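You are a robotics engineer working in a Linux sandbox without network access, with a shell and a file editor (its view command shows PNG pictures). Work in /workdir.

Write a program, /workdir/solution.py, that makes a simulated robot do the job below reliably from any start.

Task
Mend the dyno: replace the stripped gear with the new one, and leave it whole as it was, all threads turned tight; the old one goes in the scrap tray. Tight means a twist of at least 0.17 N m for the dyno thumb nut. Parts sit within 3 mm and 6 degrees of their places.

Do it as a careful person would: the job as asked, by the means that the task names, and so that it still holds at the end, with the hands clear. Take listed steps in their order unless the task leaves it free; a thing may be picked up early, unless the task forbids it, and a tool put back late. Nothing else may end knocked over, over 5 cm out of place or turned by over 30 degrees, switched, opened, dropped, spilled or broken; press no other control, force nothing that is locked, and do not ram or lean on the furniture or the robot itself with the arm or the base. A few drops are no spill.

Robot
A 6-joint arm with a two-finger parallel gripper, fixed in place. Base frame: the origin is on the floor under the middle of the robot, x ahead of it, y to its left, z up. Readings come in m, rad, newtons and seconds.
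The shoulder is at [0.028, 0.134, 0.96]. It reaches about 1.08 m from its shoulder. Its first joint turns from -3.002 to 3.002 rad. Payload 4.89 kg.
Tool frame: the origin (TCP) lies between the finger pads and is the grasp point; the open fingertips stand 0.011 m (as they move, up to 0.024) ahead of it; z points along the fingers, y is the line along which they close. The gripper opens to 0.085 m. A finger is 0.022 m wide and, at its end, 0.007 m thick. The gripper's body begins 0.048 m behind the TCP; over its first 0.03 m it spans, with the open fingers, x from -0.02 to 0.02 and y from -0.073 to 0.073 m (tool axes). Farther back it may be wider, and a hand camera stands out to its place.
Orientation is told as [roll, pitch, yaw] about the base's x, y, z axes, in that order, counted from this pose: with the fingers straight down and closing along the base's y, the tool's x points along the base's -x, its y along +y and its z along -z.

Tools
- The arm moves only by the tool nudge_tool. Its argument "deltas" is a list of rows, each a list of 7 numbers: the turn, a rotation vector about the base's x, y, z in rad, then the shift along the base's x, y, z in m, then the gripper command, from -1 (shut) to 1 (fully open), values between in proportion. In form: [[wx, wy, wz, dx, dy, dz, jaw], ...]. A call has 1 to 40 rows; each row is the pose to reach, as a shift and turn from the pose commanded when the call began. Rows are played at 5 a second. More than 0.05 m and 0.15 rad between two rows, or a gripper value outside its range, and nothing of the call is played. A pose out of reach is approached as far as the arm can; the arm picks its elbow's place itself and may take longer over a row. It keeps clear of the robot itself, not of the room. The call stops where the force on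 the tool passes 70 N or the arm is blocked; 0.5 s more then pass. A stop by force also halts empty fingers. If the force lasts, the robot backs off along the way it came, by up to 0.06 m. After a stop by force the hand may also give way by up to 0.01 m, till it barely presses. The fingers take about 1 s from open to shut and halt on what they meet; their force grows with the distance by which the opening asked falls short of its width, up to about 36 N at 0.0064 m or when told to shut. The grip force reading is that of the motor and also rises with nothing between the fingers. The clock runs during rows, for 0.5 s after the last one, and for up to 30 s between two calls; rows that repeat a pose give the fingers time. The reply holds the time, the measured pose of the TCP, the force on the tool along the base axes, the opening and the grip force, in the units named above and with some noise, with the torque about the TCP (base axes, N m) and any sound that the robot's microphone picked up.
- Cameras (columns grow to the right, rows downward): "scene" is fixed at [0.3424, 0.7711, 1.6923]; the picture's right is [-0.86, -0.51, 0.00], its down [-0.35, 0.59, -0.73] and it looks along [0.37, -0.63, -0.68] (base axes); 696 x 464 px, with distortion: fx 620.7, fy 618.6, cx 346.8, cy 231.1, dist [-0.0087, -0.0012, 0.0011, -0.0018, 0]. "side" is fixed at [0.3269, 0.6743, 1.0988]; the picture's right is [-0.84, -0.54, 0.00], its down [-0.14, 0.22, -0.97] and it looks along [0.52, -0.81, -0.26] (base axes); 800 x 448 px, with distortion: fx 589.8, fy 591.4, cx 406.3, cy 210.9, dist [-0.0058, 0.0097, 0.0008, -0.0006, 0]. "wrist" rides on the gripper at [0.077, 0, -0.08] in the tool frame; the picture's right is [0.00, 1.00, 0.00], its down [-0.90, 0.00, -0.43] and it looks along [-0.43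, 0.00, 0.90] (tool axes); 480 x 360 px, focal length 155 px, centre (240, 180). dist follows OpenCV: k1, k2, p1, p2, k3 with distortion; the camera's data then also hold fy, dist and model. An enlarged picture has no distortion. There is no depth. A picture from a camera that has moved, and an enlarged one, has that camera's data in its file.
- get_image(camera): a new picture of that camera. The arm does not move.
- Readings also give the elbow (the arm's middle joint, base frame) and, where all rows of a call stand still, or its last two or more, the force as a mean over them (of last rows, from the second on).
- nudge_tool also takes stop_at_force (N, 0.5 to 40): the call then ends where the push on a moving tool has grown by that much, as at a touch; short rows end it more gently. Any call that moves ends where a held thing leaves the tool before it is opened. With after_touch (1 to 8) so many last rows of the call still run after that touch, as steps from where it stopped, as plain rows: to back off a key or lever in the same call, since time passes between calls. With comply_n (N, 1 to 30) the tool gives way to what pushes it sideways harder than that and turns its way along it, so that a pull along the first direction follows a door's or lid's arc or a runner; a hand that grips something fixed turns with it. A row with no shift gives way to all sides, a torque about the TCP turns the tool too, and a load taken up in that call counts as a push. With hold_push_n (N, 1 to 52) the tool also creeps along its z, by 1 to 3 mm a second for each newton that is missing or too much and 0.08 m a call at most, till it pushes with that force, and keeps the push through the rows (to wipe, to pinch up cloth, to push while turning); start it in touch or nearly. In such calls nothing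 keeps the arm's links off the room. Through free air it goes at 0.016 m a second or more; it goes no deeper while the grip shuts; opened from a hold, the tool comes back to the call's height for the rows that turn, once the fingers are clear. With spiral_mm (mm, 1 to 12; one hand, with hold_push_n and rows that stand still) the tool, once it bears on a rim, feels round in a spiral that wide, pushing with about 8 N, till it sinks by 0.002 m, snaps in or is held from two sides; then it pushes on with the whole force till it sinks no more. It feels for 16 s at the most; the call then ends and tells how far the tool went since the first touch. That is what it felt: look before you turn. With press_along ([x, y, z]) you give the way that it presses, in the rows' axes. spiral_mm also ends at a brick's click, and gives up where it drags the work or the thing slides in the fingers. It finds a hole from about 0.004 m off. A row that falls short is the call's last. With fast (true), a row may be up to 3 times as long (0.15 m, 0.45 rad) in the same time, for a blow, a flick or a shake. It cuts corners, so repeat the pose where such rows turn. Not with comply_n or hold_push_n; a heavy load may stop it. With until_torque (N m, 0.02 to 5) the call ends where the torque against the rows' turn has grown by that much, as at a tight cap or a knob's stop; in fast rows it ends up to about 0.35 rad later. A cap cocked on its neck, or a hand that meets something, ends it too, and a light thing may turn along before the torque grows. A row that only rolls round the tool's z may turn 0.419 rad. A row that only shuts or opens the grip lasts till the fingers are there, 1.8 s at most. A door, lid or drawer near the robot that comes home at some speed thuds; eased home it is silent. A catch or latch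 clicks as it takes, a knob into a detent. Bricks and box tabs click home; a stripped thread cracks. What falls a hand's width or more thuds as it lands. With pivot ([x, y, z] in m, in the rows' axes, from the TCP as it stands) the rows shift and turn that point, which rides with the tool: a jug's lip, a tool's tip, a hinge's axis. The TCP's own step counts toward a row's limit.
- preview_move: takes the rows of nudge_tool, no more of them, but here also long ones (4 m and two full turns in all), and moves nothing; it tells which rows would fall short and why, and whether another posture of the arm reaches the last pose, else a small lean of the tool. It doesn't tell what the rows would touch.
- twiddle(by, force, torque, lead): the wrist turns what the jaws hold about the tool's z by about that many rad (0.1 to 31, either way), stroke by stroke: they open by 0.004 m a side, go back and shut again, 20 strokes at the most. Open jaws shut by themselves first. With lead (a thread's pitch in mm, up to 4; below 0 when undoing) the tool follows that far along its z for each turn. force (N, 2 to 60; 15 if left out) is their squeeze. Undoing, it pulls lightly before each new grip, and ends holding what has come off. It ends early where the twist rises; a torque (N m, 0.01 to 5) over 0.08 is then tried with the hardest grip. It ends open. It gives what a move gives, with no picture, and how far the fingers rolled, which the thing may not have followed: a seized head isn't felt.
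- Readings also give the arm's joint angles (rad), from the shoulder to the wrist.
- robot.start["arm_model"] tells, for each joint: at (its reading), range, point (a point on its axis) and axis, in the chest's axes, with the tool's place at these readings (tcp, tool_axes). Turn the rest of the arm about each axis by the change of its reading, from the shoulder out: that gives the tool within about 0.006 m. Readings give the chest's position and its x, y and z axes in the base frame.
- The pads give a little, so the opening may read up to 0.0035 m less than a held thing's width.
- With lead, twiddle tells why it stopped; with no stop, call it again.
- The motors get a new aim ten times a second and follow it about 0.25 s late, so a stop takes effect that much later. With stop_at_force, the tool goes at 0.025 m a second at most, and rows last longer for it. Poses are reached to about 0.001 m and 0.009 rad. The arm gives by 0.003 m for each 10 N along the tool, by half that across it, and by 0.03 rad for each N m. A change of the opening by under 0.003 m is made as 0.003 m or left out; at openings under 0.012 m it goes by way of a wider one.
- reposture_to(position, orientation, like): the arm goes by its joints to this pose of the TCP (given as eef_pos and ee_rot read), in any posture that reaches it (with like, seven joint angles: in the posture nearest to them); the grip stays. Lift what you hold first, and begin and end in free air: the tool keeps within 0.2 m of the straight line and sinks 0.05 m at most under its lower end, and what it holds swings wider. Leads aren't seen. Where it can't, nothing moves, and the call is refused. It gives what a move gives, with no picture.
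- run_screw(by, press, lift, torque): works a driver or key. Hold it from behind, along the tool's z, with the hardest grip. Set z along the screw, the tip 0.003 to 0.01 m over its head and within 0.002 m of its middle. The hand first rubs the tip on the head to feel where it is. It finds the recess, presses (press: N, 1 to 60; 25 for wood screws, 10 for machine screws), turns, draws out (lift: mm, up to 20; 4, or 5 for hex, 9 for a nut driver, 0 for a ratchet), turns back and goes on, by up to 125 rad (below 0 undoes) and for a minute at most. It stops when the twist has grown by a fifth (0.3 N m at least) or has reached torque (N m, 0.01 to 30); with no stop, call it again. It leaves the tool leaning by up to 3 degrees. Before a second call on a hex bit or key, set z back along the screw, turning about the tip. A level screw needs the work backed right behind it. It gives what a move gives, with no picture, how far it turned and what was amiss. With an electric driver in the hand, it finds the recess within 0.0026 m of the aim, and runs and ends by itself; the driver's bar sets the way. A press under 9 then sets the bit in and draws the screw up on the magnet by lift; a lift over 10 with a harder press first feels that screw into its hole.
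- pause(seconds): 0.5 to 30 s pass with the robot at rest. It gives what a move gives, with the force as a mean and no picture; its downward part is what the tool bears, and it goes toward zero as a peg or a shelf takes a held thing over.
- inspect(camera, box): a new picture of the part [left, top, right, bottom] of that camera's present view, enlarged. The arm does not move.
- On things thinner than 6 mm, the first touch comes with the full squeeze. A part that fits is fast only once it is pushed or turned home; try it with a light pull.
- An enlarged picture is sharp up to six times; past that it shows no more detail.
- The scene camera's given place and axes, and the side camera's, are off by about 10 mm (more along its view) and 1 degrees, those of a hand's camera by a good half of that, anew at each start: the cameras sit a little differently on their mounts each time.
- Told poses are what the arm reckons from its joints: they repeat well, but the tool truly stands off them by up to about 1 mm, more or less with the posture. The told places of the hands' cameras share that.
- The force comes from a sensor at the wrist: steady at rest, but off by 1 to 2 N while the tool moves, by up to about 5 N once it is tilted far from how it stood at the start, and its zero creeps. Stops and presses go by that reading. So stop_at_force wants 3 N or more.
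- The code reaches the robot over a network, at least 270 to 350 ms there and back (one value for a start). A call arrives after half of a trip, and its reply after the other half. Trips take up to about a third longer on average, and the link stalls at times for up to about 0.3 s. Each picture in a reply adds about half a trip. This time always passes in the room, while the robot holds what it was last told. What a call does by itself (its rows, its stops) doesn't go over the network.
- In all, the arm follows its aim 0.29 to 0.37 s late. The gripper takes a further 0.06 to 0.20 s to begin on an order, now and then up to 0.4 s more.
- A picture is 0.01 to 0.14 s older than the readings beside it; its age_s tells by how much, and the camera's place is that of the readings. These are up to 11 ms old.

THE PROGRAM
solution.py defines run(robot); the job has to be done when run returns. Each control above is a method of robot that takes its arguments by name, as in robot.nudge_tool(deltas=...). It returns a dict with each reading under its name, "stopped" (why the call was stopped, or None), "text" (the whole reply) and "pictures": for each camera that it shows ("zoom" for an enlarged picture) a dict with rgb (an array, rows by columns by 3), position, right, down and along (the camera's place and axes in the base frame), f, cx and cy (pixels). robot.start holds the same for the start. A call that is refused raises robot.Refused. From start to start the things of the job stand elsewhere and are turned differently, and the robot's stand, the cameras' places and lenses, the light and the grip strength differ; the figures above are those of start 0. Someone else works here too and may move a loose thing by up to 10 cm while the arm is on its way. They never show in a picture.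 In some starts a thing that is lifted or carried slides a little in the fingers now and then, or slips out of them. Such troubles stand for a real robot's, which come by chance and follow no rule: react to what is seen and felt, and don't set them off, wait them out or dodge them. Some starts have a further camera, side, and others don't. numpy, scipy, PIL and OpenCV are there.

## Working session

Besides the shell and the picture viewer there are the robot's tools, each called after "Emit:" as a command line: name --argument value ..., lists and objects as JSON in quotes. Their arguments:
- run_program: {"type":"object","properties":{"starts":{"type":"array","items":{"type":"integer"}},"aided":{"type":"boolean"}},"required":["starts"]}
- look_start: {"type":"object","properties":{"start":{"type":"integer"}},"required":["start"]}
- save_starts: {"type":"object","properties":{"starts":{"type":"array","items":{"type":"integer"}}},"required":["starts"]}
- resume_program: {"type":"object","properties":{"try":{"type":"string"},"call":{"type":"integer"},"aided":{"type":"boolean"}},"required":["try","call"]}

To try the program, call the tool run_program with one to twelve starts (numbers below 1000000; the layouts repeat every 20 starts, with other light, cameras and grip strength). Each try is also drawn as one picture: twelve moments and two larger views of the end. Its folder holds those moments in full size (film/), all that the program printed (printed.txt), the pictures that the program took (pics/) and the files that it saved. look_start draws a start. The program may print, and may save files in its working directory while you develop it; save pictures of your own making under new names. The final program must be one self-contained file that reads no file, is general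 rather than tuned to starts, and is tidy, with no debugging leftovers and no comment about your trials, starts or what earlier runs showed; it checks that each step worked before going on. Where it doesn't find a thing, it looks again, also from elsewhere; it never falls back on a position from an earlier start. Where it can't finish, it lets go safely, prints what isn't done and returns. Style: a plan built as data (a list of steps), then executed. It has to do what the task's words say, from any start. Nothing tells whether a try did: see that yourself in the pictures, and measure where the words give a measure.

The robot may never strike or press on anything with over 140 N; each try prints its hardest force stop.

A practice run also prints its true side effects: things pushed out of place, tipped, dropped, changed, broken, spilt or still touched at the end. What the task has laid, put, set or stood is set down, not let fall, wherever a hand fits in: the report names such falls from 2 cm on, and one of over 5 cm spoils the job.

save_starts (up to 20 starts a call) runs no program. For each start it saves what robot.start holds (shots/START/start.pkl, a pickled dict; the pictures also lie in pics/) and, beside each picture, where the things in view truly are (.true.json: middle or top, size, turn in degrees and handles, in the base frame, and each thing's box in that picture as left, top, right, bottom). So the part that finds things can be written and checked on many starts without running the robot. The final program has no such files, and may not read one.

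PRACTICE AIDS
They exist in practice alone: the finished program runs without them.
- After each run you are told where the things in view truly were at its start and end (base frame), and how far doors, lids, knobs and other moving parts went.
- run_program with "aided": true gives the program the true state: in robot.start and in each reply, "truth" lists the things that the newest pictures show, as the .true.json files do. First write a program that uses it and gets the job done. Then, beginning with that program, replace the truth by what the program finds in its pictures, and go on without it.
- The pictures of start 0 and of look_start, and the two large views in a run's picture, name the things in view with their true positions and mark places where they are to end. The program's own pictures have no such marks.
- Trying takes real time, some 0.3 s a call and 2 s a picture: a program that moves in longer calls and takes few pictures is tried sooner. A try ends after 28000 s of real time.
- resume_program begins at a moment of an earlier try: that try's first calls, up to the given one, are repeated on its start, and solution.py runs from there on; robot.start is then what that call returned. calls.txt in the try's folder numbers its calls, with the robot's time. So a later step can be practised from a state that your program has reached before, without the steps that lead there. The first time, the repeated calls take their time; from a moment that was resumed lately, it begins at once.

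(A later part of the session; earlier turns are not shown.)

```bash
cd /workdir; python3 dev/sum.py 020 | head -150; wc -l dev/src/*.py
```

```text
020_start12 35:whi.41/0 laid-1.0 laid-2.2 laid-1.5 laid-1.0 !![put the stripped gear in the scrap tray: it does not come down freely ] laid-1.3 129:bro.41/0 scr0.0 139:bro.40/0 last.27 str(-0.0,-32.9|0.26) !![put the stripped gear in the scrap tray: it does not come down freely ] laid-0.9 165:bro.40/0 scr0.0 175:bro.41/0 last.28 str(0.3,-32.9|0.26) !![put the stripped gear in the scrap tray: it does not come down freely ] laid-1.1 201:bro.40/0 scr0.0 211:bro.41/0 last.26 str(0.2,-32.9|0.27) !![put the stripped gear in the scrap tray: it does not come down freely ] laid-0.9 237:bro.41/0 scr0.0 247:bro.41/0 last.27 str(0.0,-32.8|0.27) !![put the stripped gear in the scrap tray: it does not come down freely ] laid-1.1 273:bro.41/0 scr0.0 283:bro.40/0 last.27 str(0.7,-32.2|0.27) !![put the stripped gear in the scrap tray: it does not come down freely ] laid-0.8 !![Not done: put the stripped gear in the scrap tray; fit the new gear; f]
020_start14 35:whi.33/0 laid-1.2 laid-1.1 !![take off the bridge: it slipped out of the fingers] 101:blu.54/0 bri(-0.5,-25.1|0.80) laid-0.9 laid-1.0 laid-0.9 150:bro.35/2 scr2.3 160:whi.33/0 new(0.4,-32.7|0.34) new(-0.6,-31.5|0.28) gap1 seat(-0.0,0.0|0.25) 183:bra.48/0 !![fit the flywheel: the fingers missed it] 201:bra.49/0 fly(-0.3,-32.0|0.59) fly(-1.1,-31.1|0.47) gap1 seat(0.3,0.1|0.41) 224:blu.63/0 bri(-0.1,-25.0|0.81) !![fit the bridge: it slipped out of the fingers] 244:blu.67/0 bri(-0.5,-24.8|0.80) bri(-0.3,-24.9|0.60) gap0 seat(0.3,0.6|0.67) 267:red.43/0 nut(0.1,-25.5|0.48) nut(0.1,-25.3|0.47) gap1 seat(0.2,-0.1|0.46) twist 0.320/6 seat(0.2,-0.1|0.45) 314:red.43/0 nut(-0.3,-25.7|0.49) nut(-0.2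,-25.3|0.47) gap1 seat(0.6,-0.0|0.47) twist 0.300/6 seat(0.3,-0.1|0.45) !![The dyno is mended.]
020_start8 35:whi.32/0 laid-1.5 laid-1.2 laid-1.4 laid-0.9 !![put the stripped gear in the scrap tray: it slipped out of the fingers] 129:bro.37/0 scr0.0 139:bro.36/0 last.21 str(-0.5,-32.2|0.20) laid-0.8 164:bro.36/2 scr2.4 174:whi.34/0 new(0.2,-32.8|0.34) new(-0.3,-32.6|0.29) gap0 seat(-0.2,0.2|0.26) 197:bra.51/0 fly(-0.8,-31.5|0.68) fly(-1.4,-31.0|0.66) gap26 spiral seat(-0.2,0.0|0.44) 221:blu.57/0 bri(-0.0,-25.1|0.81) bri(0.2,-25.0|0.64) gap0 seat(-0.1,0.6|0.70) 244:red.44/0 nut(-0.4,-25.6|0.48) nut(-1.1,-25.0|0.47) gap1 seat(0.1,-0.1|0.46) twist 0.340/6 seat(-0.0,0.0|0.45) 291:red.44/0 nut(-0.2,-25.5|0.50) !![put on the second nut: it slipped out of the fingers] seat(-3.0,1.6|0.04) 313:red.44/0 nut(-0.2,-25.4|0.46) nut(-0.5,-24.8|0.47) gap1 seat(0.4,-0.2|0.48) twist 0.300/6 seat(0.3,-0.1|0.46) !![The dyno is mended.]
  227 dev/src/a_head.py
  270 dev/src/b_vision.py
  127 dev/src/c_hand.py
  545 dev/src/d_job.py
   48 dev/src/e_plan.py
   73 dev/src/z_debug.py
 1290 total
```

```bash
cd /workdir; cat dev/src/a_head.py dev/src/b_vision.py
```

```text
"""Replace the stripped gear of the motor dyno.

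The hand camera finds the dyno and is calibrated on its two thumb nuts. The dyno is then
taken apart onto free spots of the mat, the old gear is laid in the scrap tray, and the dyno
is built up again with the new gear. Every part is looked for afresh before it is picked up,
and one that lies badly after a slip is first put right.

Poses are 4 x 4 matrices in the base frame. The hand's frame has z up, y along the closing
line and x pointing away from its camera. A part's frame lies in the middle of its underside;
the x of the bridge and of the dyno runs along the bridge's arrow. Units: m, rad, N.
"""
from dataclasses import dataclass

import cv2
import numpy as np
from scipy.optimize import least_squares
from scipy.spatial.transform import Rotation

QUARTER = np.pi / 2
UP = np.array([0.0, 0.0, 1.0])

BENCH_HEIGHT = 0.74     # first guess only: the height is then seen and felt
OVERVIEW = 0.33         # hand heights over the table: clear of the instruction card,
TRAVEL = 0.135          # and clear of the dyno
CRUISE = 0.037          # a carried part passes this high over the mat, clear of all loose things,
LANE = 0.09             # and this far in front of the dyno
FINGERTIP = 0.0238      # shut fingertips ahead of the grasp point
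FULL_OPENING = 0.085
SLACK = 0.016           # the fingers come to a part this much wider than it is
CAMERA = (-0.077, 0, 0.08)

STUD = 0.065            # studs from the dyno's middle
STUD_TOP = 0.0845       # heights over the table
PIN_TOP = 0.0695
PLATE_TOP = 0.042
PITCH = 0.001
THREAD_TURNS = 6
TIGHT = 0.17            # N m
ATTEMPTS = 6


class Trouble(Exception):
    """A step did not work out; it may be tried again."""


# ---------------------------------------------------------------- geometry

def pose(position, yaw=0.0):
    matrix = np.eye(4)
    matrix[:3, :3] = Rotation.from_rotvec(UP * yaw).as_matrix()
    matrix[:3, 3] = position
    return matrix


def turned(axis, angle):
    matrix = np.eye(4)
    matrix[:3, :3] = Rotation.from_rotvec(np.array(axis) / (np.linalg.norm(axis) + 1e-12) * angle).as_matrix()
    return matrix


def place(matrix):
    return matrix[:3, 3].copy()


def heading(matrix):
    return np.arctan2(matrix[1, 0], matrix[0, 0])


def lean(matrix):
    return np.arccos(np.clip(matrix[2, 2], -1, 1))


def apply(matrix, points):
    return np.asarray(points) @ matrix[:3, :3].T + matrix[:3, 3]


def shifted(matrix, shift):
    return pose(shift) @ matrix


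def at_height(matrix, height):
    return shifted(matrix, UP * (height - matrix[2, 3]))


def bringing(matrix, point, goal):
    """The pose, shifted so that the given point of its frame lies at the goal."""
    return shifted(matrix, goal - apply(matrix, point))


def standing(matrix, points, floor):
    """The pose, raised or lowered so that the lowest of these points of its frame is on the floor."""
    return shifted(matrix, UP * (floor - apply(matrix, points)[:, 2].min()))


def upright(matrix):
    return pose(place(matrix), heading(matrix))


def difference(start, end):
    """The turn (a rotation vector) and the shift from one pose to another."""
    return Rotation.from_matrix(end[:3, :3] @ start[:3, :3].T).as_rotvec(), place(end) - place(start)


def moved(matrix, turn, shift):
    result = shifted(matrix, shift)
    result[:3, :3] = Rotation.from_rotvec(turn).as_matrix() @ matrix[:3, :3]
    return result


def wrap(angle):
    return (angle + np.pi) % (2 * np.pi) - np.pi


def apart(a, b):
    """Level distance between two points."""
    return np.hypot(a[0] - b[0], a[1] - b[1])


def level_grid(centre, half, step):
    ticks = np.arange(-round(half / step), round(half / step) + 1) * step
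    x, y = np.meshgrid(ticks, ticks, indexing="ij")
    return np.stack([x, y, 0 * x], -1) + centre


# ---------------------------------------------------------------- the parts
# An edge sample is a point, its tangent, the normal of the face that it shows on, and a mark for teeth.

TOP, SIDE, BOTTOM = 1, 0, -1


def circle(radius, height, count, face=TOP, x=0.0, teeth=False):
    """Samples of a round edge, or of the flanks of a ring of teeth."""
    a = np.linspace(0, 2 * np.pi, count, endpoint=False)
    outward = np.stack([np.cos(a), np.sin(a), 0 * a], -1)
    normal = outward if face == SIDE else np.tile(UP * face, (count, 1))
    tangent = np.cross(UP, outward)
    return np.hstack([outward * radius + [x, 0, height], np.cross(normal, tangent) if teeth else tangent,
                      normal, np.full((count, 1), teeth)])


def line(start, end, height, count, normal=UP):
    start, end = np.array([*start, height]), np.array([*end, height])
    tangent = (end - start) / np.linalg.norm(end - start)
    return np.hstack([np.linspace(start, end, count + 2)[1:-1], np.tile([*tangent, *normal, 0], (count, 1))])


@dataclass(frozen=True, eq=False)
class Shape:
    colour: str
    gloss: float        # how readily glare hides that colour
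    radius: float       # half its width
    reach: float        # half the length of its straight middle piece; 0 if it is round
    height: float
    waist: float        # the height of its widest part
    width: float        # between the fingers in the working grip,
    grip: float         # and the grasp point's height in that grip
    sure: float         # the score from which it counts as found,
    faint: float        # and as seen where it is expected
    edges: np.ndarray

    @property
    def points(self):
        return self.edges[:, :3]

    @property
    def middle(self):
        return UP * self.height / 2


NUT_EDGES = np.vstack([
    circle(0.0044, 0.013, 48), circle(0.00315, 0.013, 24), circle(0.0122, 0.013, 32),
    circle(0.00315, 0, 24, BOTTOM), circle(0.008, 0, 48, BOTTOM), circle(0.0122, 0.003, 32, BOTTOM),
    circle(0.0122, 0.013, 24, SIDE), circle(0.0122, 0.003, 24, SIDE), circle(0.0122, 0.008, 47, SIDE, teeth=True)])
GEAR_EDGES = np.vstack([
    circle(0.00225, 0.019, 40), circle(0.00635, 0.019, 32),
    circle(0.0233, 0.006, 53, teeth=True), circle(0.0244, 0.006, 59, teeth=True),
    circle(0.00225, 0, 40, BOTTOM), circle(0.0233, 0, 53, BOTTOM, teeth=True), circle(0.0244, 0, 59, BOTTOM, teeth=True),
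    circle(0.00635, 0.019, 16, SIDE), circle(0.0245, 0.003, 59, SIDE, teeth=True)])
FLYWHEEL_EDGES = np.vstack([
    circle(0.0022, 0.019, 32), circle(0.0232, 0.019, 72),
    circle(0.0022, 0, 32, BOTTOM), circle(0.0232, 0.007, 72, BOTTOM), circle(0.0098, 0, 47, BOTTOM, teeth=True),
    circle(0.0232, 0.019, 48, SIDE), circle(0.0232, 0.007, 48, SIDE)])
BRIDGE_EDGES = np.vstack(
    [line((-0.077, y * 0.012), (0.077, y * 0.012), height, count, normal)
     for y in (-1, 1) for height, face in ((0.008, TOP), (0, BOTTOM))
     for count, normal in ((28, UP * face), (14, (0, y, 0)))]
    + [line((x, -0.012), (x, 0.012), height, 5, UP * face)
       for x in (-0.077, 0.077) for height, face in ((0.008, TOP), (0, BOTTOM))]
    + [circle(radius, height, 18, face, x)
       for x, radius in ((-STUD, 0.0033), (-0.02, 0.0022), (0.014, 0.0022), (STUD, 0.0033))
       for height, face in ((0.008, TOP), (0, BOTTOM))]
    + [line(a, b, 0.008, 18) for a, b in (((0.025, -0.008), (0.047, 0)), ((0.025, 0.008), (0.047, 0)),
                                          ((0.025, -0.008), (0.025, 0.008)))])

NUT = Shape("red", 0.3, 0.0125, 0, 0.013, 0.008, 0.0253, 0.0255, 0.14, 0.3, NUT_EDGES)
NEW_GEAR = Shape("white", 1, 0.025, 0, 0.019, 0.003, 0.0138, 0.0328, 0.24, 0.17, GEAR_EDGES)
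OLD_GEAR = Shape("brown", 0, 0.025, 0, 0.019, 0.003, 0.0135, 0.0328, 0.24, 0.11, GEAR_EDGES)
FLYWHEEL = Shape("brass", 0.6, 0.0235, 0, 0.019, 0.013, 0.0472, 0.0317, 0.3, 0.3, FLYWHEEL_EDGES)
BRIDGE = Shape("blue", 0.8, 0.012, 0.066, 0.008, 0.004, 0.024, 0.0248, 0.42, 0.42, BRIDGE_EDGES)

DYNO_POSTS = np.vstack([circle(0.005, STUD_TOP, 12, x=x) for x in (-STUD, STUD)]
                       + [circle(0.002, PIN_TOP, 6, x=x) for x in (-0.02, 0.014)]
                       + [circle(0.008, 0.051, 16, x=0.045)])[:, :3]
TRAY_SIZE = np.array([0.12, 0.1, 0.028])
TRAY_FLOOR = 0.004
TRAY_RIM = np.vstack([np.linspace(a, b, 50) for a in ((1, 1, 2), (-1, -1, 2))
                      for b in ((1, -1, 2), (-1, 1, 2))]) * TRAY_SIZE / 2


@dataclass(frozen=True, eq=False)
class Part:
    name: str
    shape: Shape
    seat: tuple         # its place on the dyno: along the arrow, and over the table
    tip: float          # the height of the pins or studs that it goes over
    crosswise: bool     # on the dyno the fingers close across the bridge's line
    aside: tuple        # where it is best laid down: along the arrow, and toward the robot


FIRST_NUT = Part("nut at the arrow's tip", NUT, (STUD, 0.071), STUD_TOP, False, (0.13, 0.14))
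SECOND_NUT = Part("nut at the arrow's tail", NUT, (-STUD, 0.071), STUD_TOP, False, (-0.13, 0.14))
BEARING_BRIDGE = Part("bridge", BRIDGE, (0.0, 0.063), STUD_TOP, True, (0.0, 0.14))
BRASS_FLYWHEEL = Part("flywheel", FLYWHEEL, (-0.02, 0.043), PIN_TOP, True, (0.17, 0.02))
STRIPPED_GEAR = Part("stripped gear", OLD_GEAR, (0.014, 0.043), PIN_TOP, False, (-0.1, 0.1))
SPARE_GEAR = Part("new gear", NEW_GEAR, (0.014, 0.043), PIN_TOP, False, (0.1, 0.1))


# ---------------------------------------------------------------- seeing

class View:
    """A picture with its camera; mount is a correction (shift, turn) in the camera's axes."""

    def __init__(self, picture, mount=np.zeros(6), offset=0.0):
        self.rgb = picture["rgb"].astype(np.float32)
        u, _, vt = np.linalg.svd(np.array([picture[k] for k in ("right", "down", "along")], float))
        self.told_axes = u @ vt
        self.told_position = np.array(picture["position"], float) + offset
        self.focal = picture["f"]
        self.centre = np.array([picture["cx"], picture["cy"]]) - 0.5
        self.correct(mount)
        self.fields, self.likenesses = {}, {}

    def correct(self, mount):
        self.position = self.told_position + self.told_axes.T @ mount[:3]
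        self.axes = Rotation.from_rotvec(mount[3:]).as_matrix() @ self.told_axes

    def project(self, points):
        local = (points - self.position) @ self.axes.T
        return self.centre + self.focal * local[..., :2] / np.maximum(local[..., 2:], 1e-3)

    def sample(self, points, image=None):
        """The picture's values at a 2-D array of points; zero outside the picture."""
        pixels = np.clip(self.project(points), -1e4, 1e4).astype(np.float32)
        return cv2.remap(self.rgb if image is None else image, pixels, None, cv2.INTER_LINEAR)

    def slide(self, point, height):
        """The point at that height on the same line of sight."""
        sight = point - self.position
        return self.position + sight * (height - self.position[2]) / sight[2]

    def edge_field(self, blur):
        """Per pixel the doubled direction of the colour gradient, of length 0 to 1."""
        if blur not in self.fields:
            smooth = cv2.GaussianBlur(np.sqrt(self.rgb + 10), (0, 0), blur)
            gy, gx = np.gradient(smooth * blur, axis=(0, 1))
            field = np.stack([(gx * gx - gy * gy).sum(-1), 2 * (gx * gy).sum(-1)], -1)
            strength = np.sqrt(np.linalg.norm(field, axis=-1, keepdims=True)) + 1e-6
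            self.fields[blur] = (field / (strength * (strength + 0.6))).astype(np.float32)
        return self.fields[blur]

    def likeness(self, shape):
        """Per pixel how far it has the shape's colour, or the glare that may hide it."""
        if shape not in self.likenesses:
            alike = np.maximum(tint(self.rgb, shape.colour), shape.gloss * tint(self.rgb, "glare"))
            self.likenesses[shape] = cv2.GaussianBlur(alike.astype(np.float32), (0, 0), 0.7)
        return self.likenesses[shape]


def tint(rgb, colour):
    """How far each pixel has the colour, from 0 to 1."""
    def rise(value, low, high):
        return np.clip((value - low) / (high - low), 0, 1)

    r, g, b = rgb[..., 0], rgb[..., 1], rgb[..., 2]
    reddish, bluish = (r - g) / (r + g + 20), (b - g) / (b + g + 20)
    if colour == "red":
        return rise(reddish, 0.14, 0.28) * rise(bluish, -0.25, -0.17)
    if colour == "blue":
        return rise(bluish, 0.06, 0.16) * rise(b - r, 35, 65)
    if colour == "brass":
        return rise(-bluish, 0.18, 0.28) * rise(reddish, -0.08, -0.02) * rise(-reddish, -0.3, -0.22)
    if colour == "brown":
        return rise(reddish, 0.0, 0.05) * rise(-reddish, -0.3, -0.22) * rise(-g, -125, -100)
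    if colour == "white":
        return rise(-abs(reddish), -0.19, -0.13) * rise(bluish, -0.13, -0.08) * rise(r, 85, 115)
    if colour == "glare":
        return rise(rgb.min(-1), 150, 190)
    return rise(-reddish, 0.09, 0.17) * rise(-bluish, -0.05, -0.01) * rise(g, 30, 50)


def disc(radius, step):
    size = 2 * int(round(radius / step)) + 1
    return cv2.getStructuringElement(cv2.MORPH_ELLIPSE, (size, size))


def bare_mat(view, grid):
    """Where the level grid shows the green mat; its printed lines count as mat."""
    step = apart(grid[1, 0], grid[0, 0])
    green = (tint(view.sample(grid), "green") > 0.5).astype(np.uint8)
    return cv2.morphologyEx(green, cv2.MORPH_CLOSE, disc(0.004, step)) > 0


def likely_places(view, shape, centre, half):
    """Poses at the centre's height where the shape's colour fills its outline and ends there, best first."""
    step = max(half / 220, shape.radius / 16)
    grid = level_grid(centre + shape.middle, half, step)
    alike = view.sample(grid, view.likeness(shape))
    unlike = (1 - alike + bare_mat(view, grid)).astype(np.float32) / 2
    x, y, _ = np.moveaxis(level_grid(np.zeros(3), shape.radius + shape.reach + 0.02, step), -1, 0)
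    yaws = np.arange(0, np.pi, step * 2 / (shape.radius + shape.reach)) if shape.reach else [0.0]
    merits = []
    for yaw in yaws:
        along, across = x * np.cos(yaw) + y * np.sin(yaw), y * np.cos(yaw) - x * np.sin(yaw)
        outside = np.hypot(np.maximum(abs(along) - shape.reach, 0), across) - shape.radius
        inside, border = outside < 0, (outside > 0.003) & (outside < 0.014)
        merits.append(cv2.filter2D(alike, -1, inside / inside.sum()) * cv2.filter2D(unlike, -1, border / border.sum()))
    merit, best = np.max(merits, 0), np.argmax(merits, 0)
    peaks = np.argwhere((merit > 0.2) & (merit == cv2.dilate(merit, disc(shape.radius + shape.reach / 2, step))))
    return [pose([*grid[i, j, :2], centre[2]], yaws[best[i, j]]) for i, j in sorted(peaks, key=lambda at: -merit[tuple(at)])]


def trays(view, centre, half):
    """Red patches of the scrap tray's size, as poses at the centre's height."""
    step = 0.002
    grid = level_grid(centre + UP * TRAY_SIZE[2] * 0.8, half, step)
    red = cv2.morphologyEx((tint(view.sample(grid), "red") > 0.5).astype(np.uint8), cv2.MORPH_OPEN, disc(0.004, step))
    found = []
    for outline in cv2.findContours(red.T.copy(), cv2.RETR_EXTERNAL, cv2.CHAIN_APPROX_SIMPLE)[0]:
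        middle, sides, angle = cv2.minAreaRect(outline)
        if np.allclose(np.sort(sides)[::-1] * step, TRAY_SIZE[:2], atol=0.025):
            yaw = np.radians(angle) + QUARTER * (sides[0] < sides[1])
            found.append(pose([*(grid[0, 0, :2] + np.array(middle) * step), centre[2]], yaw))
    return found


def fit_edges(views, shape, guess, spans, trials=20000, finest=0.1, by_colour=False):
    """Match the shape's edges to the pictures; returns the best pose and its score.

    spans bound the search: level shifts along and across the guess's heading, the rise along
    the first view's line of sight, then turns about the shape's own x, y and z. The search
    starts with so many trials and narrows down to steps of the finest share of a pixel.
    """
    points, tangents, normals = shape.points - shape.middle, shape.edges[:, 3:6], shape.edges[:, 6:9]
    teeth = shape.edges[:, 9] > 0
    body = 0.8 * points[np.linalg.norm(points, axis=1) > 0.9 * shape.radius][::7]
    middle = apply(guess, shape.middle)
    sight = views[0].position - middle
    directions = np.stack([*upright(guess)[:3, :2].T, sight / sight[2]])
    pixel = np.linalg.norm(sight) / views[0].focal
    size = shape.radius + shape.reach
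    rise = min(np.linalg.norm(sight) / size / 2, 3 if len(views) > 1 else 9)
    units = np.array([1, 1, rise, 1.5 / shape.radius, 1.5 / size, 1 / size])

    def scores(changes, blur):
        turns = (guess[:3, :3] @ Rotation.from_rotvec(changes[:, 3:]).as_matrix()).transpose(0, 2, 1)
        middles = (middle + changes[:, :3] @ directions)[:, None]
        mean = len(changes) // 2
        total = weight = colour = 0
        for view in views:
            toward = view.position - middles[mean, 0]
            facing = np.clip(normals @ turns[mean] @ toward / np.linalg.norm(toward) / 0.35 - 0.15, 0, 1)
            shown = facing > 0
            world = points[shown] @ turns + middles
            along = view.project(world[mean] + 1e-4 * tangents[shown] @ turns[mean]) - view.project(world[mean])
            angle = 2 * np.arctan2(along[:, 1], along[:, 0])
            field = view.sample(world, view.edge_field(blur))
            match = -field[..., 0] * np.cos(angle) - field[..., 1] * np.sin(angle)
            total += np.where(teeth[shown] & by_colour, abs(match), match) @ facing[shown]
            weight += facing.sum()
            colour += view.sample(body @ turns + middles, view.likeness(shape)).mean(-1) if by_colour else 1
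        return (total / weight * colour / len(views) - 0.12 * by_colour) * np.sqrt(weight / len(views) / 150)

    spans, step, best = np.array(spans, float), 2 * pixel, np.zeros(6)
    while np.prod(2 * np.ceil(spans / units / step) + 1) > trials:
        step *= 1.1
    counts = np.ceil(spans / units / step)
    while True:
        ticks = [np.arange(-n, n + 1) * step * unit for n, unit in zip(counts, units)]
        changes = best + np.stack(np.meshgrid(*ticks, indexing="ij"), -1).reshape(-1, 6)
        found = scores(changes, max(1.2, round(0.5 * step / pixel)))
        best = changes[found.argmax()]
        if step < finest * pixel:
            result = guess @ turned(best[3:], np.linalg.norm(best[3:]))
            return bringing(result, shape.middle, middle + best[:3] @ directions), found.max()
        step, counts = step * 0.7, (spans > 0) * (2 if np.count_nonzero(spans) < 5 else 1)


def find_pose(views, shape, rough):
    """The shape's pose and score, any way up, near the first view's line of sight to the rough pose on the table.

    A part that lies flat on the table gets a pose without any lean and at the table's very height.
    """
    table = rough[2, 3]
    if shape.reach:
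        ways = [rough @ turned(UP, end) @ turned((1, 0, 0), roll * QUARTER) for roll in range(4) for end in (0, np.pi)]
        spans, flat_spans = (0.012, 0.004, 0.012, 0.1, 0.06, 0.04), (0.012, 0.004, 0, 0, 0, 0.05)
    else:
        ways = [turned(UP, 2 * np.pi * i / count) @ turned((1, 0, 0), tip * QUARTER / 2)
                for tip, count in enumerate((1, 6, 10, 6, 1)) for i in range(count)]
        spans, flat_spans = (0.006, 0.006, 0.012, 0.25, 0.25, 0), (0.009, 0.009, 0, 0, 0, 0)
    middles = [views[0].slide(apply(rough, shape.middle), table + height) for height in (0.01, 0.032, 0.054, 0.076)]
    fits = [fit_edges(views, shape, bringing(way, shape.middle, middle), spans, 2300, 4, True)
            for way in ways for middle in middles]
    fits = [fit_edges(views, shape, seen, np.array(spans) / 3, 2300, 0.4, True)
            for seen, _ in sorted(fits, key=lambda fit: -fit[1])[:16]]
    fits = [(seen, 0.92 * score) for seen, score in fits if apply(seen, shape.points)[:, 2].min() > table - 0.004]
    fits += [fit_edges(views, shape, rough @ turned(UP, end), flat_spans, by_colour=True)
             for end in ((0, np.pi) if shape.reach else (0,))]
    return max(fits, key=lambda fit: fit[1])


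def nut_pairs(view, centre, half):
    """Likely dynos, best first: two red nuts with blue between them and the mat around."""
    step = 0.002
    grid = level_grid(centre, half, step)
    rgb = view.sample(grid)
    red, blue, mat = tint(rgb, "red"), tint(rgb, "blue"), tint(rgb, "green")
    inner, outer = disc(0.011, step).astype(np.float32), disc(0.03, step).astype(np.float32)
    spots = cv2.filter2D(red, -1, inner / inner.sum()) - cv2.filter2D(red, -1, outer / outer.sum())
    peaks = np.argwhere((spots > 0.15) & (spots == cv2.dilate(spots, disc(0.02, step))))
    pairs = []
    for i, a in enumerate(peaks):
        for b in peaks[:i]:
            misfit = abs(np.linalg.norm(a - b) * step / (2 * STUD) - 1)
            if misfit < 0.25:
                between = np.linspace(a, b, 20)[4:-4].astype(int)
                ring = (a + b) / 2 + circle(0.13, 0, 40)[:, :2] / step
                ring = np.clip(ring, 0, len(grid) - 1).astype(int)
                merit = (min(spots[tuple(a)], spots[tuple(b)]) * (1 - 2 * misfit)
                         * (0.3 + blue[tuple(between.T)].mean()) * mat[tuple(ring.T)].mean())
                pairs.append((merit, grid[tuple(a)], grid[tuple(b)]))
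    return sorted((pair for pair in pairs if pair[0] > 0.03), key=lambda pair: -pair[0])


def nut_top(view, near):
    """The middle of the nut's brass insert at the height of the given point, and its score."""
    step = 0.0005
    grid = level_grid(near, 0.032, step)
    radius = np.linalg.norm(level_grid(np.zeros(3), 0.011, step), axis=-1)
    knob, insert = (radius > 0.0053) & (radius < 0.0105), radius < 0.004
    match = cv2.filter2D(tint(view.sample(grid), "red"), -1,
                         (knob / knob.sum() - insert / insert.sum()).astype(np.float32))
    rough = grid[np.unravel_index(match.argmax(), match.shape)]
    fitted, _ = fit_edges([view], NUT, pose(rough - UP * NUT.height), (0.001, 0.001, 0, 0, 0, 0))
    return apply(fitted, UP * NUT.height), match.max()


def calibrate(views, dyno):
    """Fit the dyno's pose and the hand camera's mount to views of the two nuts."""
    def nuts(x):
        top = FIRST_NUT.seat[1] + NUT.height
        return apply(pose([x[0], x[1], dyno[2, 3]], x[2]), [[STUD, 0, top], [-STUD, 0, top]])

    def misfits(x):
        errors = []
        for view, index, pixel in sightings:
            view.correct(x[3:])
            nut = nuts(x)[index]
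            errors.extend((view.project(nut) - pixel) / view.focal * np.linalg.norm(nut - view.position))
        return np.r_[errors, x[3:6] * 0.02, x[6:] * 0.01] * 1000

    x = np.r_[dyno[:2, 3], heading(dyno), np.zeros(6)]
    for _ in range(2):
        sightings = []
        for view in views:
            view.correct(x[3:])
            for index, nut in enumerate(nuts(x)):
                top, match = nut_top(view, nut)
                if match > 0.35:
                    sightings.append((view, index, view.project(top)))
        if len(sightings) < 1.5 * len(views):
            raise Trouble("the nuts are not seen clearly")
        fit = least_squares(misfits, x, loss="soft_l1", f_scale=0.3)
        x = fit.x
    if np.median(abs(fit.fun)) > 0.35:
        raise Trouble("the views of the dyno do not agree")
    for view in views:
        view.correct(x[3:])
    return pose([x[0], x[1], dyno[2, 3]], x[2]), x[3:]


def arrow_first(views, frame, top):
    """The bridge's frame, turned round if its white arrow points the other way."""
    arrow = level_grid([0.031, 0, top], 0.003, 0.001)
    return max((frame, frame @ turned(UP, np.pi)), key=lambda way: sum(view.sample(apply(way, arrow))[..., 0].mean() for view in views))
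```

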